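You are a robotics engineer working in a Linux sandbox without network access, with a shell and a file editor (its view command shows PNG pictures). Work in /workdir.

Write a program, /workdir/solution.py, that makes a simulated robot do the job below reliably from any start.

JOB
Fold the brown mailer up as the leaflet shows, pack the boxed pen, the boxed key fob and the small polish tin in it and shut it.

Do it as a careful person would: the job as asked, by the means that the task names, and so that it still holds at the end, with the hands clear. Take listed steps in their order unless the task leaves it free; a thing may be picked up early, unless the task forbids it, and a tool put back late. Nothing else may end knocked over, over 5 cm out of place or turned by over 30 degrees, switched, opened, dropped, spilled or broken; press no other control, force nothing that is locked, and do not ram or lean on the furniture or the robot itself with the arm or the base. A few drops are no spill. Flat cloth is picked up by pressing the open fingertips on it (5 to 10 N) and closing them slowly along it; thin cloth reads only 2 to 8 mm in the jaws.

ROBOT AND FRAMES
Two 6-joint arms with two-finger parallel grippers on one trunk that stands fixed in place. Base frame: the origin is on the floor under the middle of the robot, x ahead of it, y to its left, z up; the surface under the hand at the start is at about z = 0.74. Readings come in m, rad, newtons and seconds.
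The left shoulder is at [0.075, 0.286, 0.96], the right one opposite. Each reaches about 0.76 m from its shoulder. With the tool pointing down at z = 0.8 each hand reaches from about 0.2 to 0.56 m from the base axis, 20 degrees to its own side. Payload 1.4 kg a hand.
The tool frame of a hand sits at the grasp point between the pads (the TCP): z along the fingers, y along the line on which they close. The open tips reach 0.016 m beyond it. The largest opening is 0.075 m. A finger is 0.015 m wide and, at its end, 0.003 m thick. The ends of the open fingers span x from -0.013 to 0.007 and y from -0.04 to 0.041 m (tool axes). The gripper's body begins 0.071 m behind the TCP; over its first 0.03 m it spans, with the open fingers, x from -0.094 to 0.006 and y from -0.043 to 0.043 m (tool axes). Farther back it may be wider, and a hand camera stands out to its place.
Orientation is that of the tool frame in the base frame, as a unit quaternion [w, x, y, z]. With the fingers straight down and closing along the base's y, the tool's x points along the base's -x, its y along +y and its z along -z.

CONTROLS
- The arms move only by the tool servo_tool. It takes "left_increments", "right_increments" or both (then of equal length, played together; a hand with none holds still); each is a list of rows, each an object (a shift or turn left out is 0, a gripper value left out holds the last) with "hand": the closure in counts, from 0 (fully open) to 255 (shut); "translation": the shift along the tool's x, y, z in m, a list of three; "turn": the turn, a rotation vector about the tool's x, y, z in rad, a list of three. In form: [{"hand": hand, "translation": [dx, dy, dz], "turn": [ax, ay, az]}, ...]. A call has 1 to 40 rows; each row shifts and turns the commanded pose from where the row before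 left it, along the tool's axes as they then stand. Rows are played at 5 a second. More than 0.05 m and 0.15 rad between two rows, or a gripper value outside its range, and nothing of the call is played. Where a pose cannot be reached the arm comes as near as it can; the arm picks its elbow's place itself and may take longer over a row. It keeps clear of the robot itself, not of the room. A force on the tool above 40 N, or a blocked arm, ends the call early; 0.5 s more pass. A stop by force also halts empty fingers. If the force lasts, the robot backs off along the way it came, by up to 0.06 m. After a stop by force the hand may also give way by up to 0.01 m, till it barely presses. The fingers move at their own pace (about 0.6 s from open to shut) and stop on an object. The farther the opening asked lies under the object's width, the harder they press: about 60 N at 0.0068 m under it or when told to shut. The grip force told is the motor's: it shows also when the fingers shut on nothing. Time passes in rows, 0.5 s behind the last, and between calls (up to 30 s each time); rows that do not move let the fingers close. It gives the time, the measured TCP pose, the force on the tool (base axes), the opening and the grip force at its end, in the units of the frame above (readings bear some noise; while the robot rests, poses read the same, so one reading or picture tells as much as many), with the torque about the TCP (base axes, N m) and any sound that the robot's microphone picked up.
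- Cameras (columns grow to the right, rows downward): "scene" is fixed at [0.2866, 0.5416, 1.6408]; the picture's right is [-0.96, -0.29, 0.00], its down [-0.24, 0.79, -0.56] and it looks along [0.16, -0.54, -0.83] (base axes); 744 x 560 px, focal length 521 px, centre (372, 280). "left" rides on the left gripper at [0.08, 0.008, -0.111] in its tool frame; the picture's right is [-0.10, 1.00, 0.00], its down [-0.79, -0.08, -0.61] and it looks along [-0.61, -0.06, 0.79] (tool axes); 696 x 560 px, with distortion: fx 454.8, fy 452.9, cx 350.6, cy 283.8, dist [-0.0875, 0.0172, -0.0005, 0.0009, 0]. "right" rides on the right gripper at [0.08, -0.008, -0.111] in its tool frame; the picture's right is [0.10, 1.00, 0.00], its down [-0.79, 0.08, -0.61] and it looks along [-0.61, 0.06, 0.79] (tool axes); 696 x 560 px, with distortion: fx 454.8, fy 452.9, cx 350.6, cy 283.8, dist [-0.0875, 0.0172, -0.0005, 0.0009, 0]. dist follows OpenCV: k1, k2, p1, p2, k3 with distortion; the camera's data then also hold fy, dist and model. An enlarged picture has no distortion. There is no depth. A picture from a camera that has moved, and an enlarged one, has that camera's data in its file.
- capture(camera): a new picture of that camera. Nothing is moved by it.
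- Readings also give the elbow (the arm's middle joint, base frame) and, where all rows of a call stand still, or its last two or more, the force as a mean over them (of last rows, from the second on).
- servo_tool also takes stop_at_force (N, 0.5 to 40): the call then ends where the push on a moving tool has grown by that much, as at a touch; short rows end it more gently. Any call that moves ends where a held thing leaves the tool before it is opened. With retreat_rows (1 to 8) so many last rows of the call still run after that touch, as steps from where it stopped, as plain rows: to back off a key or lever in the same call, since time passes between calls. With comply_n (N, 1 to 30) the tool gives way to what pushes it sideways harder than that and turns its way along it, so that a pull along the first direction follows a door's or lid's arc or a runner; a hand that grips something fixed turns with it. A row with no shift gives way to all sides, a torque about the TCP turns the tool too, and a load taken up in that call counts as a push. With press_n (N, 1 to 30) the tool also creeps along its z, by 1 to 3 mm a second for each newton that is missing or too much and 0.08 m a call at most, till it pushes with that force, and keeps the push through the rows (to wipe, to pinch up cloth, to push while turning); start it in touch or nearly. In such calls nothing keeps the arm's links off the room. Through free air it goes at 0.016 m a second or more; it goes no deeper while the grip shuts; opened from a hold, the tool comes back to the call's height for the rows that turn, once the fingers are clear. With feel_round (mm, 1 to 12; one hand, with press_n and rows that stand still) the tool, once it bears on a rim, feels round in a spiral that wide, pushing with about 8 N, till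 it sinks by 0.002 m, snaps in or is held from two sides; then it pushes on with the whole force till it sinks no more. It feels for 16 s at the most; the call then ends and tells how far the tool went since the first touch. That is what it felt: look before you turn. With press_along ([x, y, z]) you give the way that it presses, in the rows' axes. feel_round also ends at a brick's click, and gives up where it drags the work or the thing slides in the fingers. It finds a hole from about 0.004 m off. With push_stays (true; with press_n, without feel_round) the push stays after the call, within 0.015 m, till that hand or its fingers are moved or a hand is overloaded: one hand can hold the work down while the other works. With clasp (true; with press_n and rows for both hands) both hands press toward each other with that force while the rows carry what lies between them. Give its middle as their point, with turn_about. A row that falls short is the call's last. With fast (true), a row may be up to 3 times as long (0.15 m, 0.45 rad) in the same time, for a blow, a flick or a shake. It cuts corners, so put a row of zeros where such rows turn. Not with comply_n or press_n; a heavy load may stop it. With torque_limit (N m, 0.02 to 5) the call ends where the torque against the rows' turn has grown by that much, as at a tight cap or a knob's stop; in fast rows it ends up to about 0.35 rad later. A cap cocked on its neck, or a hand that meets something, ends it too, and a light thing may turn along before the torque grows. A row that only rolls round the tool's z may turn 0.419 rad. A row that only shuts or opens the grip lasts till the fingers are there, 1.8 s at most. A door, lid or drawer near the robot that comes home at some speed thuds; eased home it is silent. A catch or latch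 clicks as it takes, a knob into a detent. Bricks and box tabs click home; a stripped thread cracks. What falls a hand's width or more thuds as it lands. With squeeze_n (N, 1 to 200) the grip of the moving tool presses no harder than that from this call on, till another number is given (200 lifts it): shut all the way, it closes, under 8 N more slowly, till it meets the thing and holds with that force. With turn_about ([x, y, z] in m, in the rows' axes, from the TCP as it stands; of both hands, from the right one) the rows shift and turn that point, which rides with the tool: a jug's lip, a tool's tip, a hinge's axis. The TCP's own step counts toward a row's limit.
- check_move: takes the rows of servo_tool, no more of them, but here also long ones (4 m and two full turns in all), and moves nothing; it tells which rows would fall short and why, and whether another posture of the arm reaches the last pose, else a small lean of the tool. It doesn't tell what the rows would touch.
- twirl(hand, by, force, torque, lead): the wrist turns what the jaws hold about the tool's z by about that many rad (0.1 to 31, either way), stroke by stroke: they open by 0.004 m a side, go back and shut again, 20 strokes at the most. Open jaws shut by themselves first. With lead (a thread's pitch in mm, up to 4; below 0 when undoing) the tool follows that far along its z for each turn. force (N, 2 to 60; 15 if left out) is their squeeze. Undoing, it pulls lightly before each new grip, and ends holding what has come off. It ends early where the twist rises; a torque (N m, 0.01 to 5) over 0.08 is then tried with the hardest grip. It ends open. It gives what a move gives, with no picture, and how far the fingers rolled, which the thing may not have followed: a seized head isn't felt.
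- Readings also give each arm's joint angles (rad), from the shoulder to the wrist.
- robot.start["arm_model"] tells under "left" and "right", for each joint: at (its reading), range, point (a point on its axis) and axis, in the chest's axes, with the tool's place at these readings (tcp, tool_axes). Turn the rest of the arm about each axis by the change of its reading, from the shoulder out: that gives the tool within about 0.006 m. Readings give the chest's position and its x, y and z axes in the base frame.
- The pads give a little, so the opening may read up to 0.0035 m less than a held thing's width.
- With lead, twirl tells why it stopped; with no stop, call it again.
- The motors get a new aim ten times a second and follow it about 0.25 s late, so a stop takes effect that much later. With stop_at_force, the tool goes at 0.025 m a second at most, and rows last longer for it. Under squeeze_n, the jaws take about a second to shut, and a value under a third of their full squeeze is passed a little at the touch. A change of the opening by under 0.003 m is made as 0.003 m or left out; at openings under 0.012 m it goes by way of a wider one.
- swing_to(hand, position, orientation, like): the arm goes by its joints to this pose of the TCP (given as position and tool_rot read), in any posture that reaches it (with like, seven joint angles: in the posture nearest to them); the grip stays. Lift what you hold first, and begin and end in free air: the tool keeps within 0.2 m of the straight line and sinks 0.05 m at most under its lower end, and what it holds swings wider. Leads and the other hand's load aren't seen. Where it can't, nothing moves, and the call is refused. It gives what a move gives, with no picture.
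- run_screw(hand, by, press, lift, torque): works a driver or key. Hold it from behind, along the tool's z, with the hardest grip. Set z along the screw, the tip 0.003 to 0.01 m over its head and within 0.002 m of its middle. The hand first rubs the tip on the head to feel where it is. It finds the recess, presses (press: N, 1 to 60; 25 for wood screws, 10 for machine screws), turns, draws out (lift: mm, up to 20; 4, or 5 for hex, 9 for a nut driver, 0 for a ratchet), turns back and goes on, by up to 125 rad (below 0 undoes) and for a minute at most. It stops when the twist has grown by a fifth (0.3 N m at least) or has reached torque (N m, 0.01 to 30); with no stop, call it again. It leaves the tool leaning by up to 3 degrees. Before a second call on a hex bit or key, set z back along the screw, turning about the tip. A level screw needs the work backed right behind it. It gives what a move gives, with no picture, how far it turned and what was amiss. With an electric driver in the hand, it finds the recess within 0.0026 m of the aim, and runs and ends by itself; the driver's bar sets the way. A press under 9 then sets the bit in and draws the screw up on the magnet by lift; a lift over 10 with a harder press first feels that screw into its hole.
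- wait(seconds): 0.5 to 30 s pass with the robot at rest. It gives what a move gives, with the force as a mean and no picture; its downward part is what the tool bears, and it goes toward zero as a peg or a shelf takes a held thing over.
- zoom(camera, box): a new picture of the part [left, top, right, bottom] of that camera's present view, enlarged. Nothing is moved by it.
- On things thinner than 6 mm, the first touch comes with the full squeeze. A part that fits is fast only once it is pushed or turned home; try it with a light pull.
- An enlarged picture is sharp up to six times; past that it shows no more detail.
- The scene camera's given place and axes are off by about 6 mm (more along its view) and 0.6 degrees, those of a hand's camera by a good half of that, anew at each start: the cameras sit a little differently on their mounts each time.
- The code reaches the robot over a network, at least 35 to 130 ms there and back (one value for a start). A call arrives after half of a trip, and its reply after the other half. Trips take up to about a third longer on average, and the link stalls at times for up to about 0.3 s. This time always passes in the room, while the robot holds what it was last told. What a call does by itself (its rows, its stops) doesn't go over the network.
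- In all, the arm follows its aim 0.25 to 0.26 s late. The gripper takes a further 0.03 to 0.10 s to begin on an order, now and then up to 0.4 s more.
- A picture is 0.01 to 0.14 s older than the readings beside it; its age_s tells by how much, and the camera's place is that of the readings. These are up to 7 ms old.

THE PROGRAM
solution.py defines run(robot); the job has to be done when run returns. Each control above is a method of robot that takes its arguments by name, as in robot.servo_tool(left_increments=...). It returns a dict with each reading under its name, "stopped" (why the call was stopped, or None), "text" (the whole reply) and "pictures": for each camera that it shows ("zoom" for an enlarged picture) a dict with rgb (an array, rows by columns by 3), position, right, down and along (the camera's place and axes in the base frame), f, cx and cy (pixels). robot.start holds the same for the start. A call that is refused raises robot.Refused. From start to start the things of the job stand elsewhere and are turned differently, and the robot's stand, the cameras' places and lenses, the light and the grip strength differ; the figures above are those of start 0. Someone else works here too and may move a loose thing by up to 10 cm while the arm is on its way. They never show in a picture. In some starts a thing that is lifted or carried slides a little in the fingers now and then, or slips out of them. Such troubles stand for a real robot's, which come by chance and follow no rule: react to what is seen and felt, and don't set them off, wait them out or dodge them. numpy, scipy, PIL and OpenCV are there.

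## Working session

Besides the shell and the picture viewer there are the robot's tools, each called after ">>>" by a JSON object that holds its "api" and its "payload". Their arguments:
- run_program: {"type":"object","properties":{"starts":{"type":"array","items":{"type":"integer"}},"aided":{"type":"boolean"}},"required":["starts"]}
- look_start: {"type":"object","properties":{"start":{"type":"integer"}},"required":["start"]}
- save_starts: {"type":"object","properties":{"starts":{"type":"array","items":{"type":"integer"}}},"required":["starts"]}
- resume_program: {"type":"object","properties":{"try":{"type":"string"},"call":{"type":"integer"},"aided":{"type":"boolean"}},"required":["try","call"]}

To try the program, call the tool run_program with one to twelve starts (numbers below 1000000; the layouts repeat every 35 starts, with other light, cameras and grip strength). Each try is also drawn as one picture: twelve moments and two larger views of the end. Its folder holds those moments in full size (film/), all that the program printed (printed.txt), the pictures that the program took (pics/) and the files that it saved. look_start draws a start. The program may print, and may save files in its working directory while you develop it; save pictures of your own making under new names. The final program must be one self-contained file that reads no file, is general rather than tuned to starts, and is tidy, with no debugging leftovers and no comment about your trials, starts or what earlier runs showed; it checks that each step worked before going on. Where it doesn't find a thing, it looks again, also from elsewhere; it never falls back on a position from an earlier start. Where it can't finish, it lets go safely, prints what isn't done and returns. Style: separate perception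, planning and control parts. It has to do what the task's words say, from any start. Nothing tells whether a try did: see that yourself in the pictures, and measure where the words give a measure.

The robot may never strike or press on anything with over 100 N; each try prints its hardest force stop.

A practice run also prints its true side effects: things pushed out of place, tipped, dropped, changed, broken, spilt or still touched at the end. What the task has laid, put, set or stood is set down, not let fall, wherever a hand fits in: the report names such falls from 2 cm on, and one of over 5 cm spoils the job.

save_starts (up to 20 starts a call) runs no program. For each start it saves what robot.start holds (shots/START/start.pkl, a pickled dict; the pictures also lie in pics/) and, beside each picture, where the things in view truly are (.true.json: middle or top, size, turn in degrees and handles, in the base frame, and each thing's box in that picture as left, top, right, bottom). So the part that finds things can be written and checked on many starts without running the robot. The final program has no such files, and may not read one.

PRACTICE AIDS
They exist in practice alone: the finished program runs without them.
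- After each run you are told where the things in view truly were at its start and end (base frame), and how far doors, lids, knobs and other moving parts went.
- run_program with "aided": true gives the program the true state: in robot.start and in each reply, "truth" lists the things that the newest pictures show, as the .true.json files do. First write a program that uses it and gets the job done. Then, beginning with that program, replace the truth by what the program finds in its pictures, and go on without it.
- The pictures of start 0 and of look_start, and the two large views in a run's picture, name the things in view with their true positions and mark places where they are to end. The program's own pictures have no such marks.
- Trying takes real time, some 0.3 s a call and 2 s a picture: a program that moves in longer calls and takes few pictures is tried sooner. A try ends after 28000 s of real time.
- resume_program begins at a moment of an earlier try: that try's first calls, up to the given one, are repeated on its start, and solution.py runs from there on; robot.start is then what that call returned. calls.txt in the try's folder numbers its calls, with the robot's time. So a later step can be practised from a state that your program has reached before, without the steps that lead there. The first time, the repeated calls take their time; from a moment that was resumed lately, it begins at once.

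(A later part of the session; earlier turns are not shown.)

```bash
cd /workdir; ls; wc -l src/*.py dev/*.py; ls runs | tail -20; for n in 3 4 18 20; do echo "== $n"; tail -3 /tmp/dry$n.txt; done; ps aux | grep python | head
```

```text
dev
last.sh
old
pics
runs
shots
snap
snap.sh
solution.py
src
start0
    80 src/box.py
   219 src/ctl.py
   226 src/geo.py
   485 src/job.py
   847 src/moves.py
   252 src/plan.py
     2 src/see.py
    47 dev/dry.py
     4 dev/ed.py
    50 dev/exp1.py
    20 dev/exp2.py
    36 dev/feas.py
    66 dev/kin.py
   161 dev/lab.py
    30 dev/layouts.py
    61 dev/model.py
     9 dev/mont.py
    10 dev/top.py
   121 dev/vis.py
  2726 total
082_start17
083_start17
084_start17
085_start17
086_start0
086_start17
086_start9
087_start0
087_start15
087_start17
087_start2
087_start5
087_start9
088_start11
088_start15
088_start19
088_start2
088_start5
089_start2
090_start5
== 3
    raise Trouble(f'could not {step.goal}' + ''.join(f'; {mishap}' for mishap in mishaps[-1:]))
geo.Trouble: could not fold up the right wall; the arms find no way

== 4
    raise Trouble(f'could not {step.goal}' + ''.join(f'; {mishap}' for mishap in mishaps[-1:]))
geo.Trouble: could not fold up the left wall; the arms find no way

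== 18
    raise Trouble(f'could not {step.goal}' + ''.join(f'; {mishap}' for mishap in mishaps[-1:]))
geo.Trouble: could not fold up the left wall; no free way for the right arm

== 20
    raise Trouble(f'could not {step.goal}' + ''.join(f'; {mishap}' for mishap in mishaps[-1:]))
geo.Trouble: could not fold up the left wall; no free way for the left arm

agent    13923  0.0  0.0   4320  2624 ?        S    21:07   0:00 grep python
```

```bash
cd /workdir; cat src/geo.py src/box.py
```

```text
from contextlib import suppress
from functools import partial
from itertools import islice

import cv2
import numpy as np
from scipy.optimize import least_squares
from scipy.sparse.csgraph import dijkstra
from scipy.spatial import ConvexHull
from scipy.spatial.transform import Rotation


class Trouble(Exception):
    """A step that cannot be planned or did not work."""


# ======================================================================================================================
# Geometry
# ======================================================================================================================

X, Y, Z = np.eye(3)
DEG = np.pi / 180
TABLE = 0.74
HANDS = ('left', 'right')
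SIGN = {'left': 1, 'right': -1}
OTHER = {'left': 'right', 'right': 'left'}


def unit(vector):
    vector = np.asarray(vector, float)
    return vector / np.linalg.norm(vector, axis=-1, keepdims=True)


def rot(axis, angle=1.0):
    """Rotation matrices of the rotation vectors axis * angle."""
    vector = np.asarray(axis, float) * np.asarray(angle, float)[..., None]
    turns = np.linalg.norm(vector, axis=-1)[..., None, None] / np.pi
    skew = np.cross(np.eye(3), vector[..., None, :])
    return np.eye(3) + np.sinc(turns) * skew + 0.5 * np.sinc(turns / 2) ** 2 * (skew @ skew)


def rotvec(matrix):
    return Rotation.from_matrix(matrix).as_rotvec()


def pose(turn=np.eye(3), place=(0, 0, 0)):
    turn, place = np.asarray(turn, float), np.asarray(place, float)
    result = np.zeros(np.broadcast_shapes(turn.shape[:-2], place.shape[:-1]) + (4, 4))
    result[..., :3, :3], result[..., :3, 3], result[..., 3, 3] = turn, place, 1
    return result


def shift(place):
    return pose(place=place)


def turned(matrix, vector):
    return (matrix[..., :3, :3] @ np.asarray(vector, float)[..., None])[..., 0]


def inv(frame):
    back = np.swapaxes(frame[..., :3, :3], -1, -2)
    return pose(back, -turned(back, frame[..., :3, 3]))


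def apply(frame, points):
    return np.asarray(points, float) @ frame[:3, :3].T + frame[:3, 3]


def about(point, axis, angle):
    """Motion that turns about the line through the point."""
    turn = rot(axis, angle)
    return pose(turn, point - turned(turn, point))


def twist(vector):
    return pose(rot(vector[3:6]), vector[:3])


def untwist(frame):
    return np.r_[frame[:3, 3], rotvec(frame[:3, :3])]


def axes(z, x):
    """Orientation with the given z axis and its x axis as near as may be to the given one."""
    z = unit(z)
    y = unit(np.cross(z, x))
    return np.stack(np.broadcast_arrays(np.cross(y, z), y, z), -1)


def on_table(x, y, yaw):
    return pose(rot(Z, yaw), np.stack(np.broadcast_arrays(x, y, TABLE), -1))


def heading(frame):
    return np.arctan2(frame[..., 1, 0], frame[..., 0, 0])


def gap(first, second):
    """Distance and angle between two poses."""
    step = untwist(inv(first) @ second)
    return np.linalg.norm(step[:3]), np.linalg.norm(step[3:])


def line(start, ends, step=0.01, turn=0.08):
    """Poses in small steps from the start through the ends."""
    path = []
    for end in ends:
        distance, angle = gap(start, end)
        count = max(1, int(np.ceil(max(distance / step, angle / turn))))
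        path += [start @ twist(untwist(inv(start) @ end) * (k + 1) / count) for k in range(count)]
        start = end
    return path


def grid(*ranges):
    """All combinations of the values, as one flat array for each range."""
    return [values.ravel() for values in np.meshgrid(*ranges, indexing='ij')]


# ======================================================================================================================
# Model of an arm
# ======================================================================================================================

STRAIGHT = np.array([0, 0, np.pi / 2, 0, np.pi / 2, 0])
LOWEST = np.array([-2.583, -1.536, 0.035, -1.536, 0.035, -2.059])
HIGHEST = np.array([3.019, 2.059, 3.054, 1.536, 3.107, 2.059])
GAINS = np.array([80, 80, 80, 10, 10, 10])
FLEX = np.array([0, 0.06, 0.06, 0.55, 0.55, 0]) * DEG
OPEN = 0.075
TIP = 0.015
HEEL = np.array([0.006, 0, -0.067])


class Chain:
    """Kinematics of an arm; base and offset hold what calibration found out about it."""

    def __init__(self, hand):
        self.sign = side = SIGN[hand]
        places = [(0.06, 0.9191), (0.08, 0.96), (0.08, 1.224), (0.325, 1.284), (0.399, 1.284), (0.4343, 1.284)]
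        self.points = np.array([(x, 0.3 * side, z) for x, z in places])
        self.axes = np.array([-side * Z, Y, Y, Y, side * Z, -side * X])
        self.home = pose(axes(X, -Z), [0.5653, 0.3 * side, 1.24])
        self.base, self.offset = np.eye(4), np.zeros(6)

    def links(self, joints):
        """How each link has moved from the straight posture."""
        steps = about(self.points, self.axes, joints + self.offset - STRAIGHT)
        frames = [self.base]
        for k in range(6):
            frames.append(frames[-1] @ steps[..., k, :, :])
        return np.stack(frames[1:], -3)

    def tool(self, joints):
        return self.links(joints)[..., 5, :, :] @ self.home

    def joint_lines(self, joints):
        links = self.links(joints)
        return turned(links, self.points) + links[..., :3, 3], turned(links, self.axes)

    def jacobian(self, joints):
        points, directions = self.joint_lines(joints)
        return np.r_[np.cross(directions, self.tool(joints)[:3, 3] - points).T, directions.T]

    def effort(self, joints, force, contact=Z * TIP):
        """Torque on each joint while the hand's point of contact pushes with the force."""
        points, directions = self.joint_lines(joints)
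        tip = (self.tool(joints) @ shift(contact))[..., None, :3, 3]
        return np.cross(directions, tip - points) @ force

    def solve(self, tool):
        """Joint angles for tool poses, and by how many rad they are within the arm's range."""
        tool = inv(self.base) @ tool
        wrist = tool[..., :3, 3] - 0.044 * tool[..., :3, 0] - 0.1663 * tool[..., :3, 2] - self.points[0]
        azimuth = np.arctan2(wrist[..., 1], wrist[..., 0])
        local = rot(Z, -azimuth) @ tool[..., :3, :3] @ self.home[:3, :3].T
        yaw = np.arcsin(np.clip(local[..., 1, 0], -1, 1))
        pitch = (np.arctan2(-local[..., 2, 0], local[..., 0, 0]) + 1.5) % (2 * np.pi) - 1.5
        rest = rot(Z, -yaw) @ rot(Y, -pitch) @ local
        roll = np.arctan2(rest[..., 2, 1], rest[..., 1, 1])
        out = np.hypot(wrist[..., 0], wrist[..., 1]) - 0.02 - 0.074 * np.cos(pitch)
        up = wrist[..., 2] - 0.0409 + 0.074 * np.sin(pitch)
        upper, fore, span = 0.264, np.hypot(0.245, 0.06), np.hypot(out, up)
        bend = np.arccos(np.clip((span ** 2 - upper ** 2 - fore ** 2) / (2 * upper * fore), -1, 1))
        shoulder = np.arctan2(out, up) - np.arctan2(fore * np.sin(bend), upper + fore * np.cos(bend))
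        elbow = bend + np.arctan2(0.06, 0.245)
        joints = np.stack([-self.sign * azimuth, shoulder, elbow, pitch - shoulder - elbow + np.pi / 2,
                           np.pi / 2 + self.sign * yaw, -self.sign * roll], -1) - self.offset
        margin = np.minimum(np.minimum(joints - LOWEST, HIGHEST - joints).min(-1), (bend - 0.25) / 2)
        return joints, margin - 10 * np.maximum(span - upper - fore, 0)


def finger_spheres():
    """Spheres that fill a finger, as x, y from the pad, z and radius in the tool's axes."""
    spheres = []
    for z, back, radius in ((0.0135, -0.0065, 0.0015), (0.007, -0.012, 0.002), (-0.001, -0.019, 0.003),
                            (-0.011, -0.028, 0.004), (-0.023, -0.038, 0.006), (-0.036, -0.05, 0.009),
                            (-0.051, -0.085, 0.012)):
        count = int((0.0065 - back - 2 * radius) / (0.008 + radius)) + 2
        spheres += [(x, radius, z, radius) for x in np.linspace(back + radius, 0.0065 - radius, count)]
    return np.array(spheres)


FINGER = finger_spheres()
PALM = np.array([(x, y, -0.079, 0.019) for x in np.linspace(-0.078, -0.01, 4) for y in (-0.028, 0, 0.028)]
                + [(-0.044, 0, z, 0.034) for z in (-0.11, -0.135, -0.165)]
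                + [(x, 0, -0.111, 0.009) for x in (0, 0.02, 0.04, 0.06)] + [(0.083, 0, -0.114, 0.022)])
LIMBS = np.array([(1, 0.08, z, 0.045) for z in (1.1, 1.16, 1.224)]
                 + [(2, x, 1.284, 0.042) for x in np.linspace(0.11, 0.325, 6)]
                 + [(3, 0.36, 1.32, 0.035), (3, 0.399, 1.33, 0.038)])
RADII = np.r_[FINGER[:, 3], FINGER[:, 3], PALM[:, 3], LIMBS[:, 3]]
DEPTHS = np.r_[FINGER[:, 2], FINGER[:, 2], PALM[:, 2], -np.ones(len(LIMBS))]


def hand_spheres(tool, width):
    finger = FINGER[:, :3] + Y * width / 2
    local = np.r_[finger, finger * [1, -1, 1], PALM[:, :3]]
    return local @ np.swapaxes(tool[..., :3, :3], -1, -2) + tool[..., None, :3, 3]


def arm_spheres(chain, joints, width):
    """Centres of the spheres that fill an arm; RADII holds their sizes."""
    links = chain.links(joints)
    carriers = links[..., LIMBS[:, 0].astype(int), :, :]
    limbs = turned(carriers, np.c_[LIMBS[:, 1], np.full(len(LIMBS), 0.3 * chain.sign), LIMBS[:, 2]])
    return np.concatenate([hand_spheres(links[..., 5, :, :] @ chain.home, width), limbs + carriers[..., :3, 3]], -2)
from geo import *
# ======================================================================================================================
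# Model of the mailer. Its frame lies under the middle of the floor panel: x towards the lid, y to the left.
# ======================================================================================================================

CARD = 0.003
HALF_DEPTH, HALF_WIDTH, HEIGHT = 0.0614, 0.1034, 0.0716


class Panel:
    """A panel as it lies in the flat blank, with the crease that joins it to its parent."""

    def __init__(self, parent, hinge, axis, outline):
        self.parent, self.hinge, self.axis = parent, np.r_[hinge, CARD / 2], axis
        outline = np.array(outline, float)
        following = np.roll(outline, -1, 0)
        area = np.sum(outline[:, 0] * following[:, 1] - outline[:, 1] * following[:, 0])
        self.outline = outline if area > 0 else outline[::-1]
        self.sides = ConvexHull(outline).equations
        self.outward = np.cross(Z, axis)


def make_panels():
    def mirrored(half):
        return half + [(x, -y) for x, y in half[::-1]]

    notch = [(-0.1315 + 0.011 * np.sin(a), 0.011 * np.cos(a)) for a in (1.05, 0.52, 0)]
    corner = [(0.293 + 0.023 * np.sin(a), 0.0644 + 0.023 * np.cos(a)) for a in np.linspace(0, np.pi / 2, 5)]
    ear = [(0.0647, 0.0998), (0.0647, 0.153), (0.0683, 0.1568), (0.114, 0.1568), (0.1273, 0.1323), (0.13, 0.0998)]
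    wing = [(0.135, 0.0924), (0.136, 0.1005), (0.14, 0.11), (0.147, 0.1205), (0.156, 0.1312), (0.183, 0.1535),
            (0.2223, 0.1535), (0.2443, 0.0924)]
    outer = [(-0.0625, 0.1034), (-0.0625, 0.1742), (0.0625, 0.1742), (0.0625, 0.1034)]
    top = [(-0.0585, 0.1742), (-0.0585, 0.181), (0.0585, 0.181), (0.0585, 0.1742)]
    inner = [(-0.0585, 0.181), (-0.0553, 0.249), (0.0553, 0.249), (0.0585, 0.181)]
    panels = {
        'floor': Panel(None, (0, 0), Y, mirrored([(-0.0614, 0.1034), (0.0614, 0.1034)])),
        'front wall': Panel('floor', (-0.0614, 0), Y,
                            mirrored(notch + [(-0.1315, 0.0998), (-0.0614, 0.0998)]) + [(-0.1205, 0)]),
        'back wall': Panel('floor', (0.0614, 0), -Y, mirrored([(0.0614, 0.0998), (0.1327, 0.0998)])),
        'lid': Panel('back wall', (0.1327, 0), -Y, mirrored([(0.1327, 0.0924), (0.2513, 0.0924)])),
        'tuck flap': Panel('lid', (0.2513, 0), -Y, mirrored([(0.2513, 0.0874)] + corner))}
    for side in HANDS:
        for name, parent, outline in (('front ear', 'front wall', np.array(ear) * [-1, 1]),
                                      ('back ear', 'back wall', ear), ('lid wing', 'lid', wing),
                                      ('outer wall', 'floor', outer), ('wall top', f'{side} outer wall', top),
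                                      ('inner wall', f'{side} wall top', inner)):
            outline = np.array(outline) * [1, SIGN[side]]
            panels[f'{side} {name}'] = Panel(parent, (0, outline[0, 1]), SIGN[side] * X, outline)
    return panels


PANELS = make_panels()
FLAT = {name: 0.0 for name in PANELS}


def panel_frames(folds):
    """How each panel has moved from the flat blank, for fold angles in degrees."""
    frames = {None: np.eye(4)}
    for name, panel in PANELS.items():
        frames[name] = frames[panel.parent] @ about(panel.hinge, panel.axis, folds[name] * DEG)
    del frames[None]
    return frames


def carried(name):
    """The panel and all that hang on it."""
    return [name] + [each for child, panel in PANELS.items() if panel.parent == name for each in carried(child)]


ITEMS = {'pen': (0.034, 0.14), 'fob': (0.036, 0.07), 'tin': (0.048, 0.048)}
ITEM_HEIGHT, BOARD = 0.016, (0.13, 0.25, 0.018)


def outline_of_item(name, count=24):
    """Points round the bottom of an item; its length lies along y."""
    angles = np.arange(count) * 2 * np.pi / count
    points = np.c_[np.cos(angles), np.sin(angles), np.zeros(count)]
    if name != 'tin':
        points /= np.abs(points).max(1, keepdims=True)
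    return points * np.r_[ITEMS[name], 0] / 2
```

```bash
cd /workdir; cat src/plan.py
```

```text
from box import *
# ======================================================================================================================
# Planning: what is in the way, and ways round it
# ======================================================================================================================

STAND_FRONT, STAND_TOP = 0.176, 0.87
GOOD_ENOUGH = 0.25


class Slab:
    """A convex outline in the xy plane of a frame, from z = 0 up to a height."""

    def __init__(self, frame, sides, height):
        self.frame, self.sides, self.height = frame, sides, height

    @classmethod
    def block(cls, frame, length, width, height):
        sides = np.array([(1, 0, -length / 2), (-1, 0, -length / 2), (0, 1, -width / 2), (0, -1, -width / 2)])
        return cls(frame, sides, height)

    @classmethod
    def item(cls, name, frame):
        return cls(frame, ConvexHull(outline_of_item(name, 16 if name == 'tin' else 8)[:, :2]).equations, ITEM_HEIGHT)

    def distance(self, points):
        back = inv(self.frame)
        planes = np.r_[self.sides[:, :2] @ back[:2] + np.outer(self.sides[:, 2], [0, 0, 0, 1]), back[2:3]]
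        values = planes[:, :3].astype(points.dtype) @ points.reshape(-1, 3).T + planes[:, 3:].astype(points.dtype)
        beside, above = values[:-1].max(0), np.abs(values[-1] - self.height / 2) - self.height / 2
        outside = np.hypot(np.maximum(beside, 0), np.maximum(above, 0))
        return (outside + np.minimum(np.maximum(beside, above), 0)).reshape(points.shape[:-1])


STAND = Slab.block(shift([STAND_FRONT - 0.3, 0, 0]), 0.6, 2, STAND_TOP)
TRUNK = [STAND, Slab.block(np.eye(4), 0.24, 2, 2)] + [Slab.block(shift([0, y, 0]), 0.33, 0.2, 1.06) for y in (-0.3, 0.3)]


class World:
    """What is known about the room: the arms' kinematics, the mailer, and the other things on the table."""

    def __init__(self):
        self.chains = {hand: Chain(hand) for hand in HANDS}
        self.place, self.folds, self.things, self.table_edge = None, dict(FLAT), {}, STAND_FRONT

    def but(self, place=None, folds=(), things=()):
        """The same world with the mailer elsewhere or folded otherwise, or with more things."""
        other = World.__new__(World)
        other.chains, other.table_edge, other.things = self.chains, self.table_edge, {**self.things, **dict(things)}
        other.place, other.folds = self.place if place is None else place, {**self.folds, **dict(folds)}
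        return other

    def moved(self, place):
        """The same world with the mailer and its contents elsewhere."""
        motion = place @ inv(self.place)
        return self.but(place, things={name: Slab.item(name, motion @ self.things[name].frame) for name in self.packed()})

    def without(self, name):
        other = self.but()
        other.things.pop(name, None)
        return other

    def emptied(self):
        other = self.but()
        other.place, other.things = None, {}
        return other

    def packed(self):
        """The items that lie in the mailer."""
        middles = {name: apply(inv(self.place), slab.frame[:3, 3]) for name, slab in self.things.items() if name in ITEMS}
        return [name for name, middle in middles.items() if np.all(np.abs(middle) < [HALF_DEPTH, HALF_WIDTH, 0.04])]

    def frames(self):
        return {name: self.place @ frame for name, frame in panel_frames(self.folds).items()}

    def crease(self, name):
        """A point on a panel's crease and the axis about which it folds, in the base frame."""
        frame = self.frames()[name]
        return apply(frame, PANELS[name].hinge), turned(frame, PANELS[name].axis)

    def slabs(self):
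        frames = {} if self.place is None else self.frames()
        return {**self.things, **{name: Slab(frame, PANELS[name].sides, CARD) for name, frame in frames.items()}}

    def clearance(self, spheres, touch=(), reach=0.02):
        """Least distance of arms from the room; the fingers may touch the named things as far up as reach."""
        spheres = spheres.astype(np.float32)
        spared = np.where(DEPTHS > TIP - reach, 1, 0).astype(np.float32)
        nearest = spheres[..., 2] - TABLE + (spared if 'table' in touch else 0)
        nearest = np.minimum(nearest, np.min([slab.distance(spheres) for slab in TRUNK], 0) + (DEPTHS < -0.5))
        for name, slab in self.slabs().items():
            nearest = np.minimum(nearest, slab.distance(spheres) + (spared if name in touch else 0))
        return (nearest - RADII).min(-1)


def apart(spheres, others):
    """Least distance of arms from the postures of the other arm, less an allowance for their bulk."""
    bulky = (RADII > 0.005) | (DEPTHS > 0.013)
    ours, theirs = spheres[..., bulky, :].astype(np.float32), others[..., bulky, :].reshape(-1, 3).astype(np.float32)
    squares = (ours ** 2).sum(-1)[..., None] + (theirs ** 2).sum(-1) - 2 * ours @ theirs.T
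    sizes = np.resize(RADII[bulky], len(theirs)).astype(np.float32)
    return ((np.sqrt(np.maximum(squares, 0)) - sizes).min(-1) - RADII[bulky]).min(-1) - 0.012


def merit(clearance, margin=np.inf):
    return np.minimum(np.tanh(clearance / 0.014), np.tanh(margin / 0.2))


class Station:
    """One moment of a move, for all its candidates: tool poses, opening, the world then, and what may be touched."""

    def __init__(self, tools, width, world, *contact):
        self.tools, self.width, self.world, self.contact = tools, width, world, contact

    def spheres(self, hand, which):
        chain = self.world.chains[hand]
        return arm_spheres(chain, chain.solve(self.tools[which])[0], self.width)


def rate(hand, stations, others=None):
    """Merit of each candidate, from 1 for roomy down to 0 and less for impossible."""
    merits = np.ones(len(stations[0].tools))
    for station in stations:
        merits = np.minimum(merits, merit(np.inf, station.world.chains[hand].solve(station.tools)[1]))
    for station in stations if len(merits) else ():
        alive, dead = np.split(np.argsort(-merits), [max(np.sum(merits > 0.1), 200)])
        spheres = station.spheres(hand, alive)
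        room = station.world.clearance(spheres, *station.contact)
        room = room if others is None else np.minimum(room, apart(spheres, others))
        merits[alive], merits[dead] = np.minimum(merits[alive], merit(room)), -1
    return merits


def orientations(steepest=75, step=15, rolls=12):
    """Tool orientations spread over all that lean no farther than so many degrees from straight down."""
    directions = [-Z]
    for lean in np.arange(step, steepest + 1, step) * DEG:
        count = int(round(360 * np.sin(lean) / step))
        directions += [rot(Z, 2 * np.pi * k / count) @ rot(Y, lean) @ -Z for k in range(count)]
    return (axes(directions, unit([-1, 0.01, 0.3]))[:, None] @ rot(Z, np.arange(rolls) * 2 * np.pi / rolls)).reshape(-1, 3, 3)


def route(world, hand, start, goal, width, others, cargo=()):
    """Joint angles in small steps along a free way between two postures; cargo holds points of a carried item."""
    chain, rng = world.chains[hand], np.random.default_rng(0)

    def room(joints):
        spheres = arm_spheres(chain, joints, width)
        least = np.minimum(world.clearance(spheres), apart(spheres, others))
        if len(cargo):
            points = (chain.tool(joints)[:, None] @ shift(cargo))[..., :3, 3]
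            least = np.min([least] + [slab.distance(points).min(1) for slab in world.slabs().values()], 0)
        return least

    def steps(first, last):
        count = max(np.abs(last - first).max() / 0.05, gap(chain.tool(first), chain.tool(last))[0] / 0.012)
        return np.linspace(first, last, int(count) + 2)[1:]

    ends = np.array([start, goal])
    end_room, end_spheres = room(ends) - 0.002, arm_spheres(chain, ends, width)

    def is_free(first, last):
        joints = steps(first, last)
        travel = np.linalg.norm(arm_spheres(chain, joints, width)[:, None] - end_spheres, axis=-1).max(-1)
        return np.all(room(joints) > np.minimum((end_room + 0.12 * travel).min(-1), 0.025))

    tools = chain.tool(ends)
    backed = np.concatenate([shift(Z * up) @ tools @ shift(-Z * back) @ pose(rot(Y, lean))
                             for up in (0, 0.05, 0.12, 0.2) for back in (0, 0.04, 0.09) for lean in (0, 0.4, -0.4)])
    backed, margins = chain.solve(backed)
    mixed = start + (goal - start) * rng.uniform(0, 1, (400, 1)) + rng.normal(0, 0.35, (400, 6)) - [0, 0.25, 0, 0, 0, 0]
    nodes = np.r_[backed[margins > 0.05], np.clip(mixed, LOWEST + 0.15, HIGHEST - 0.15)]
    nodes = np.r_[ends, nodes[(room(nodes) > 0.025) & (chain.solve(chain.tool(nodes))[1] > 0.05)][:220]]
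    costs = np.linalg.norm((nodes[:, None] - nodes) * [1.5, 1.5, 1.2, 0.7, 0.7, 0.4], axis=-1) + 0.15
    checked = set()
    for _ in range(700):
        lengths, previous = dijkstra(costs, indices=0, return_predecessors=True)
        if np.isinf(lengths[1]):
            break
        way = [1]
        while way[0] != 0:
            way.insert(0, previous[way[0]])
        legs = list(zip(way, way[1:]))
        blocked = next((leg for leg in legs if leg not in checked and not is_free(*nodes[list(leg)])), None)
        if blocked is None:
            return [steps(nodes[first], nodes[last]) for first, last in legs]
        checked.update(legs[:legs.index(blocked)])
        costs[blocked] = costs[blocked[::-1]] = 0
        costs[blocked[0]] *= 1 + 0.03 * (blocked[0] > 1)
        costs[:, blocked[1]] *= 1 + 0.03 * (blocked[1] > 1)
    raise Trouble(f'no free way for the {hand} arm')


def outline_of(world):
    """Corners of all panels in the base frame."""
    return np.concatenate([apply(frame, np.c_[PANELS[name].outline, np.zeros(len(PANELS[name].outline))])
                           for name, frame in world.frames().items()])


def backdrop(world):
    """The leaflet leans on its stand behind the blank: a sloping wall from the blank's far end on."""
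    foot = [outline_of(world)[:, 0].max() + 0.025, 0, TABLE]
    return Slab.block(pose(rot(Y, -55 * DEG), foot) @ shift([0.15, 0, -0.1]), 0.3, 2, 0.1)


def rim_of(folds, spacing=0.02):
    """Points all along the panels' edges, in the mailer's frame."""
    points = []
    for name, frame in panel_frames(folds).items():
        outline = np.c_[PANELS[name].outline, np.zeros(len(PANELS[name].outline))]
        for first, last in zip(outline, np.roll(outline, -1, 0)):
            count = int(np.linalg.norm(last - first) / spacing) + 1
            points.append(apply(frame, np.linspace(first, last, count, endpoint=False)))
    return np.concatenate(points)


def room_for(world, places):
    """How far the mailer would stay from the other things, the stand and the table's edge at each of the places."""
    points = rim_of(world.folds) @ np.swapaxes(places[:, :3, :3], 1, 2) + places[:, None, :3, 3]
    points[..., 2] = np.maximum(points[..., 2], TABLE + 0.009)
    slabs = [STAND] + [slab for name, slab in world.things.items() if name not in world.packed()]
    corners = places[:, 0, 3] - HALF_DEPTH * places[:, 0, 0] - HALF_WIDTH * np.abs(places[:, 0, 1])
    return np.min([slab.distance(points.astype(np.float32)).min(1) for slab in slabs] + [corners + 0.02 - world.table_edge], 0)


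def places_between(first, last, count):
    ends = [(*place[:2, 3], heading(place)) for place in (first, last)]
    return on_table(*np.linspace(*ends, count).T)


def places_near(world, favourite):
    """Places to which the mailer can slide, those near the favourite x, y and yaw first, and well spread."""
    scale, here = np.array([0.025, 0.06, 12]), [*world.place[:2, 3], heading(world.place) / DEG]
    spots = np.column_stack(grid(np.arange(0.32, 0.51, 0.0125), np.arange(0.1, 0.35, 0.015), np.arange(-35, 61, 5)))
    costs = np.linalg.norm((spots - favourite) / scale, axis=1) + 0.15 * np.linalg.norm((spots - here) / scale, axis=1)
    spots = spots[np.argsort(costs)]
    spots = spots[room_for(world, on_table(*(spots * [1, 1, DEG]).T)) > 0.018]
    least = min(room_for(world, world.place[None])[0], 0.012) - 0.002
    while len(spots):
        place = on_table(*spots[0] * [1, 1, DEG])
        reached = room_for(world, places_between(world.place, place, 9)).min() > least
        if reached:
            yield place
        spots = spots[np.linalg.norm((spots - spots[0]) / scale, axis=1) > (0.8 if reached else 0.5)]


def hidden(points, eye, spheres, radii=RADII):
    """For each posture, whether each of the points lies behind one of its spheres."""
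    rays, centres = points - eye, spheres - eye
    along = centres @ np.swapaxes(unit(rays), -1, -2)
    across = (centres ** 2).sum(-1)[..., None] - along ** 2
    before = (along > 0) & (along < np.linalg.norm(rays, axis=-1)[..., None, :])
    return ((across < radii[:, None] ** 2) & before).any(-2)
```

```bash
cd /workdir; sed -n 1,430p src/moves.py
```

```text
from plan import *
# ======================================================================================================================
# Planning: moves on the mailer. Each holds many candidates side by side until one is picked.
# ======================================================================================================================

KEPT_SHARE, ELASTIC = 0.6, 12
STIFFNESS = 1.0
HOLDING = 15
LOCKING = 10, 16, 22, 28
GAP_TO_HOOK = 0.008
NO_PLAN = -np.inf,


def tip_against(turn, point, direction, half_thickness=0.0025):
    """Pose of the shut gripper whose tip, coming along the direction, just touches the plane through the point."""
    corners = np.array([(x, y * half_thickness, 0) for x in (0.0055, -0.005) for y in (1, -1)])
    lead = (turned(np.swapaxes(turn, -1, -2), direction) @ corners.T).max(-1, keepdims=True)
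    return pose(turn, point - direction * lead) @ shift(-Z * TIP)


def aimed_for(chain, tools, force, contact=Z * TIP):
    """Where the soft arm has to be sent so that it pushes with the force."""
    joints = chain.solve(tools)[0]
    return chain.tool(joints + chain.effort(joints, force, contact) * (1 / GAINS + FLEX))


def crease_torque(name):
    """Torque at which a crease gives way."""
    outline = PANELS[name].outline
    on_crease = np.abs((outline - PANELS[name].hinge[:2]) @ PANELS[name].outward[:2]) < 1e-4
    return STIFFNESS * np.ptp(outline[on_crease] @ PANELS[name].axis[:2])


class Move:
    """Candidates for a move of one hand; the attributes named in varied hold a row for each."""
    varied, refinements = (), ()
    liking = 0

    def pick(self, which):
        move = type(self).__new__(type(self))
        move.__dict__.update(self.__dict__)
        for name in self.varied:
            setattr(move, name, getattr(self, name)[which])
        return move

    def stations(self):
        raise NotImplementedError

    def swept(self):
        """Spheres of the picked candidate's arm all along the move."""
        return np.array([station.spheres(self.hand, ...) for station in self.stations()])


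class Press(Move):
    """The shut fingertips press on a level panel while the world goes through the given states."""
    varied = ('turn', 'spot', 'liking')
    width = 0

    def __init__(self, hand, worlds, spots, likings=0):
        turns = orientations(62.5, 12.5)
        which, where = grid(range(len(turns)), range(len(spots)))
        self.hand, self.worlds = hand, worlds
        self.turn, self.spot = turns[which], np.c_[spots, np.full(len(spots), CARD)][where]
        self.liking = -0.15 * self.turn[:, 2, 2] + np.broadcast_to(likings, len(spots))[where]

    def at(self, place, height=0.0):
        return tip_against(self.turn, apply(place, self.spot) + Z * height, -Z)

    def clear(self, place):
        return self.at(place, 0.009) @ shift(-Z * 0.04)

    def strain(self, move):
        """How near the mailer is to spinning or tipping under this hold during the other hand's move."""
        place, worst = self.worlds[0].place, 0
        for point, force in move.loads():
            point, force = apply(inv(place), point), turned(inv(place), force)
            moment = np.cross(point - self.spot, force)
            bearing = self.spot[..., :2] + moment[..., 1::-1] * [1, -1] / (HOLDING - force[2])
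            beyond = np.abs(bearing) - np.stack(np.broadcast_arrays(0.045, np.maximum(np.abs(self.spot[..., 1]), 0.08)), -1)
            worst = np.maximum(worst, np.abs(moment[..., 2]) + 10 * np.maximum(beyond, 0).max(-1))
        return worst

    def stations(self):
        touch = [name for name, frame in self.worlds[0].frames().items() if frame[2, 2] > 0.999] + ['table']
        aimed = aimed_for(self.worlds[0].chains[self.hand], self.at(self.worlds[-1].place), -Z * HOLDING)
        return ([Station(aimed, 0, self.worlds[0].emptied(), ['table'], 0.5)]
                + [Station(self.at(world.place), 0, world, touch) for world in self.worlds[::-1]]
                + [Station(self.clear(world.place), 0, world) for world in (self.worlds[0], self.worlds[-1])])


class Clamp(Move):
    """The fingers take the finished side wall on their side while the world goes through the given states."""
    varied = ('turn', 'spot', 'liking')
    width = 0.036

    def __init__(self, hand, worlds):
        pitch, x, z = grid(np.arange(0, 76, 7.5), np.arange(-0.04, 0.001, 0.01), (0.048, 0.056))
        self.hand, self.worlds = hand, worlds
        self.turn = rot(Y, -pitch * DEG) @ axes(-Z, -X)
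        self.spot = np.c_[x, np.full(len(x), 0.1 * SIGN[hand]), z]
        self.liking = -10 * (z - 0.048)

    def at(self, place, height=0.0):
        return place @ pose(self.turn, self.spot + Z * height) @ shift(-Z * TIP)

    def clear(self, place):
        return self.at(place, 0.02) @ shift(-Z * 0.045)

    def strain(self, move):
        return 0

    def stations(self):
        touch = carried(f'{self.hand} outer wall') + [f'{self.hand} front ear', f'{self.hand} back ear']
        first, last = self.worlds[0], self.worlds[-1]
        return ([Station(self.at(world.place), 0.012, world, touch, 0.08) for world in self.worlds[::-1]]
                + [Station(self.at(world.place), self.width, world, touch, 0.08) for world in (first, last)]
                + [Station(self.clear(world.place), self.width, world) for world in (first, last)])


class Sweep(Move):
    """A fingertip turns a panel about its crease by way of a spot on that panel or on one that it carries."""
    on_table, stiffer = False, 1.0

    def __init__(self, hand, world, name, carrier, end):
        self.hand, self.world, self.name, self.carrier = hand, world, name, carrier
        self.start, self.end = world.folds[name], end
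        self.way, self.axis = np.sign(end - self.start), world.crease(name)[1]
        self.between = [each for each in carried(name)[1:] if carrier in carried(each)]
        self.stop = 90 if 'outer wall' in name else np.inf

    def bent(self, angle):
        """The share of its full torque with which the crease resists."""
        return np.clip((angle - self.start) / (ELASTIC + 0.6 * self.start), -1, 1)

    def loaded(self, angle):
        """The world with the panel pushed to this angle. Past its stop, the creases farther out take the rest."""
        folds = {self.name: min(angle, self.stop)}
        for name in self.between:
            fold = self.world.folds[name] + self.bent(angle) * (5 + 4 * np.cos(min(angle, 90) * DEG))
            folds[name] = fold + (90 - fold) * max(angle - self.stop, 0) / 180
        return self.world.but(folds=folds)

    def relaxed(self, angle, share=1):
        """The world as the creases spring back from that push."""
        folds = self.loaded(angle).folds
        for name in [self.name] + self.between:
            rest = max(self.world.folds[name], KEPT_SHARE * (folds[name] - ELASTIC))
            folds[name] += share * (rest - folds[name])
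        return self.world.but(folds=folds)

    def turn_in(self, world):
        swing = sum(world.folds[name] - self.world.folds[name] for name in [self.name] + self.between
                    if PANELS[name].axis @ PANELS[self.name].axis > 0.9)
        return rot(self.follow, swing * DEG) @ self.turn

    def angles(self):
        return np.linspace(self.start, self.end, int(abs(self.end - self.start) / 22) + 2)

    def worlds(self):
        return [self.loaded(angle) for angle in self.angles()] + [self.relaxed(self.end)]

    def loads(self):
        return [(apply(self.loaded(a).frames()[self.carrier], self.spot), self.push(a)) for a in self.angles()]

    def lever(self, angle):
        """From the crease that is being bent to the spot."""
        world = self.loaded(angle)
        point, axis = world.crease(self.name if angle <= self.stop else self.between[0])
        arm = apply(world.frames()[self.carrier], self.spot) - point
        return arm - axis * (arm @ axis)[..., None]

    def ahead(self, angle):
        return unit(np.cross(self.axis, self.lever(angle)))

    def resistance(self, angle):
        return self.bent(angle) * crease_torque(self.name) / np.linalg.norm(self.lever(angle))

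    def push(self, angle):
        """Force that it takes to keep the panel at this angle."""
        return self.ahead(angle) * self.resistance(angle) * self.stiffer

    def exits(self):
        return self.world, self.relaxed(self.end)

    def station(self, world):
        return Station(self.at(world), self.width, world, self.touch, self.reach)

    def stations(self):
        return ([self.station(self.loaded(angle)) for angle in self.angles()]
                + [Station(self.clear(world), self.width, world) for world in self.exits()])


class Hook(Sweep):
    """The pad of an open finger takes a panel by its edge: by friction while it lies flat, else from behind."""
    varied = ('turn', 'follow', 'side', 'spot', 'liking')
    preload = 3.5

    def __init__(self, hand, world, name, carrier, end, spots, outward, width=OPEN):
        super().__init__(hand, world, name, carrier, end)
        self.outward, self.width = unit(np.r_[outward, 0]), width
        frame = world.frames()[carrier]
        raised = apply(frame, np.r_[spots[0], 0])[2] - TABLE
        self.on_table = raised < GAP_TO_HOOK
        self.depth = np.clip(raised - (0.001 if self.on_table else 0.0035), 0, 0.013)
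        self.touch, self.reach = carried(name) + ['table'], 0.018 + self.depth
        along = turned(frame, np.cross(Z, self.outward))
        level = unit(np.cross(along, Z))
        tilt, lean, skew, follow, facing, where = grid(*self.choices(raised), (1, -1), range(len(spots)))
        square = axes(-Z, facing[:, None] * along)
        self.turn = rot(Z, skew * DEG) @ rot(along, tilt * DEG) @ rot(level, lean * DEG) @ square
        self.side, self.follow = np.sign(square[:, :, 1] @ level), np.outer(follow, self.axis)
        self.spot = np.c_[spots, np.zeros(len(spots))][where]
        self.liking = -0.003 * np.abs(lean) - 0.008 * np.abs(skew) - 0.002 * np.abs(tilt - 12)
        self.liking += self.on_table * (0.4 * follow - 0.005 * np.abs(lean))

    def choices(self, raised):
        """Tilts under the edge, leans along it, skews, and shares of the panel's turn that the hand may follow."""
        if raised < GAP_TO_HOOK:
            return (10, 14), np.arange(-15, 16, 5), (-5, 0, 5), (0.6, 0.9)
        if self.start < 22:
            return (10, 20, 30), np.arange(-30, 31, 10), (-5, 0, 5), (0.15, 0.3, 0.5)
        return np.arange(-15, 61, 15), np.arange(-60, 61, 15), (-20, 0, 20), (0, 0.25, 0.5)

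    def at(self, world, off=0.0):
        frame, turn = world.frames()[self.carrier], self.turn_in(world)
        normal, along = frame[:3, 2], turned(frame, np.cross(Z, self.outward))
        finger = turn[..., 2] - along * (turn[..., 2] @ along)[..., None]
        finger = unit(finger - normal * np.maximum(finger @ normal, 0)[..., None])
        side = np.asarray(self.side)[..., None]
        point = apply(frame, self.spot) + finger * self.depth + np.maximum(turn[..., 1] * side, [-1, -1, 0]) * off
        lowest = TABLE + 0.005 * np.abs(turn[..., 2, 0])
        grounded = self.on_table and world.folds[self.name] == self.start
        point[..., 2] = lowest if grounded else np.maximum(point[..., 2], lowest)
        return pose(turn, point) @ shift(-Z * TIP - Y * side * self.width / 2)

    def clear(self, world):
        return self.at(world, 0.016) @ shift(-Z * (0.02 + self.depth))

    def inward(self, angle):
        return -turned(self.loaded(angle).frames()[self.carrier], self.outward)

    def push(self, angle):
        """Force on the panel: what turns it, and a push towards the crease that keeps the pad on the edge."""
        world = self.loaded(angle)
        slant = -self.turn_in(world)[:, 2] @ world.frames()[self.carrier][:3, 2]
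        needed = 1 if self.on_table else np.clip(1.5 * slant - 0.8, 0, 1)
        return super().push(angle) + self.inward(angle) * self.preload * needed


class Push(Sweep):
    """The shut fingertips push on a panel's face."""
    varied = ('turn', 'follow', 'spot', 'liking')
    refinements = 0.15, 0.1, 0.06
    width, reach = 0, 0.04

    def __init__(self, hand, world, name, carrier, end, spots):
        super().__init__(hand, world, name, carrier, end)
        turns, self.touch = orientations(90, 18, 10), [carrier]
        which, follow, where = grid(range(len(turns)), (0, 0.3, 0.6, 0.9), range(len(spots)))
        self.follow, self.liking = np.outer(follow, self.axis), -0.1 * follow - 0.1 * where
        self.turn = rot(self.follow, (self.start - end) / 2 * DEG) @ turns[which]
        self.spot = np.c_[spots, np.full(len(spots), CARD * (self.way < 0))][where]

    def scattered(self, spread, copies=16):
        """The candidates, each along with others like it."""
        move = self.pick(np.repeat(np.arange(len(self.turn)), copies))
        first, last = np.random.default_rng(0).normal(0, spread, (2, len(move.turn), 3))
        first[::copies] = last[::copies] = 0
        move.turn = rot(first) @ move.turn
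        move.follow = move.follow + (last - first) / max(abs(self.end - self.start) * DEG, 1)
        return move

    def at(self, world, off=0.0):
        frame = world.frames()[self.carrier]
        direction = self.way * frame[:3, 2]
        return tip_against(self.turn_in(world), apply(frame, self.spot) - direction * off, direction)

    def clear(self, world):
        return self.at(world, 0.016) @ shift(-Z * 0.03)

    def station(self, world):
        """The finger's flank may meet the panel's edge, but must not reach far through its plane."""
        frame = world.frames()[self.carrier] @ shift(Z * (0.012 if self.way > 0 else -0.029))
        return super().station(world.but(things={'beyond': Slab(frame, PANELS[self.carrier].sides, 0.02)}))


class Ear(Push):
    """Pushes an ear in while the fingertips sink, so that their friction draws its wall in rather than out."""

    def __init__(self, hand, world, name, end):
        self.wall = PANELS[name].parent
        self.leaning = min(world.folds[self.wall], 84)
        spots = np.array([(0.092, 0.146), (0.098, 0.146)]) * [1 if 'back' in name else -1, SIGN[hand]]
        super().__init__(hand, world.but(folds={self.wall: self.leaning}), name, name, end, spots)

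    def loaded(self, angle):
        return self.world.but(folds={self.name: angle, self.wall: np.interp(angle, (60, self.end), (self.leaning, 88))})

    def at(self, world, off=0.0):
        drawn = (world.folds[self.wall] - self.leaning) / (88 - self.leaning)
        return shift(-Z * 0.018 * drawn ** 2) @ super().at(world, off)

    def push(self, angle):
        return super().push(angle) - Z * np.interp(angle, (80, 120), (0, 1))


class Rock(Push):
    """Pressing on the raised lid rocks the blank on its back crease, so that its front comes off the table."""

    def __init__(self, hand, world):
        spots = [(x, y * SIGN[hand]) for x in (0.16, 0.18) for y in (0.02, 0.06)]
        super().__init__(hand, world, 'back wall', 'lid', world.folds['back wall'] - 17, spots)

    def loaded(self, angle):
        return rocked(self.world, self.start - angle)

    def relaxed(self, angle, share=1):
        return self.loaded(angle + share * (self.start - angle))

    def resistance(self, angle):
        return -0.3


class Recline(Push):
    """Bends the lid back, out of the way of the side walls."""

    def __init__(self, hand, world, end):
        super().__init__(hand, world, 'lid', 'lid', end, [(0.22, y * SIGN[hand]) for y in (0, 0.04, 0.08)])

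    def relaxed(self, angle, share=1):
        return self.loaded(angle * (1 - 0.8 * share))

    def resistance(self, angle):
        return -0.6


def rocked(world, angle):
    point, axis = world.crease('back wall')
    return world.but(about(point, axis, -angle * DEG) @ world.place)


class Prop(Hook):
    """A finger goes under the front wall while the blank is rocked, and bears it when the floor is pressed down."""
    preload = 1

    def __init__(self, hand, rock):
        spots = [(-0.1315, y * SIGN[hand]) for y in (0.04, 0.075)]
        super().__init__(hand, rock.world.but(folds={'front wall': 27}), 'front wall', 'front wall', 42, spots, (-1, 0))
        self.depth, self.reach, self.lifted = 0.018, 0.036, rock.loaded(rock.end)
        self.liking = self.liking + 0.8 * self.turn[:, :, 2] @ self.world.place[:3, 0]

    def choices(self, raised):
        return np.arange(25, 51, 5), np.arange(-30, 31, 10), (-20, -10, 0, 10, 20), (0,)

    def bent(self, angle):
        return 1

    def relaxed(self, angle, share=1):
        return self.loaded(angle + share * (KEPT_SHARE * (angle - ELASTIC) - angle))

    def stations(self):
        return super().stations() + [Station(tools, self.width, self.lifted, self.touch, self.reach)
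                                     for tools in (self.at(self.world), self.clear(self.world))]


class Tug(Sweep):
    """The fingers take an ear by its faces and draw its wall upright."""
    varied = ('turn', 'spot', 'liking')
    width, follow, reach = 0.034, np.zeros(3), 0.05

    def __init__(self, hand, world, wall):
        ear, way = f'{hand} {wall.split()[0]} ear', 1 if wall == 'back wall' else -1
        super().__init__(hand, world.but(folds={ear: 88}), wall, ear, max(world.folds[wall] + 1, 92))
        self.between, self.touch = [], [f'{hand} front ear', f'{hand} back ear']
        pitch, lean, facing, y = grid(np.arange(-60, 61, 5), (-6, 0, 6), (1, -1), (0.126, 0.134))
        self.turn = world.place[:3, :3] @ rot(X, lean * DEG) @ rot(Y, pitch * DEG) @ axes(-Z, facing[:, None] * X)
        self.spot = np.c_[np.full(len(y), 0.107 * way), y * SIGN[hand], np.full(len(y), CARD / 2)]
        self.liking = -0.002 * np.abs(pitch) - 0.02 * np.abs(lean) - 10 * (y - 0.126)

    def at(self, world):
        return pose(self.turn, apply(world.frames()[self.carrier], self.spot)) @ shift(-Z * TIP)

    def clear(self, world):
        return shift(Z * 0.04) @ self.at(world)

    def push(self, angle):
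        return 2.5 * self.ahead(angle) - 10 * Z

    def exits(self):
        return self.world, self.loaded(self.end)


class Roll(Sweep):
    """One of the open fingers rolls an inner wall over and down, until the two stand on either side of the wall.

    The hand leans so far that its heel can then press on the wall's top."""
    varied = ('turn', 'spot', 'liking')
    width, follow, reach = OPEN, np.zeros(3), 0.075

    def __init__(self, hand, world):
        super().__init__(hand, world, f'{hand} outer wall', f'{hand} inner wall', 228)
        self.touch = carried(self.name) + [f'{hand} front ear', f'{hand} back ear']
        self.thrust = 0.2 * world.place[:3, 0] - Z
        pitch, skew, x = grid((42, 45, 48), (-6, 0, 6), (0.015, 0.025))
        self.turn = world.place[:3, :3] @ rot(Z, skew * DEG) @ rot(Y, -pitch * DEG) @ axes(-Z, -X)
        self.spot = np.c_[x, np.full(len(x), 0.228 * SIGN[hand]), 0 * x]
        self.liking = -0.01 * np.abs(pitch - 45) - 0.03 * np.abs(skew) + 5 * x

    def at(self, world, off=0.0):
        frame = world.frames()[self.carrier]
        direction = frame[:3, 2]
        corner = tip_against(self.turn, apply(frame, self.spot) - direction * off, direction, 0.0015)
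        return corner @ shift(Y * SIGN[self.hand] * (OPEN / 2 + 0.0015))

    def astride(self, height=0.006):
        """Where the fingers close on the double wall, with the heel so far above it."""
        heel = self.spot * X + [-0.06, 0.1 * SIGN[self.hand], HEIGHT + CARD + height]
        return pose(self.turn, apply(self.world.place, heel)) @ shift(-HEEL)

    def clear(self, world):
        return shift(turned(world.frames()[self.carrier], Y * SIGN[self.hand] * 0.035)) @ self.at(world, 0.018)

    def exits(self):
        return self.world,

    def worlds(self):
        return [self.loaded(angle) for angle in self.angles()]

    def stations(self):
        done = self.loaded(270)
```

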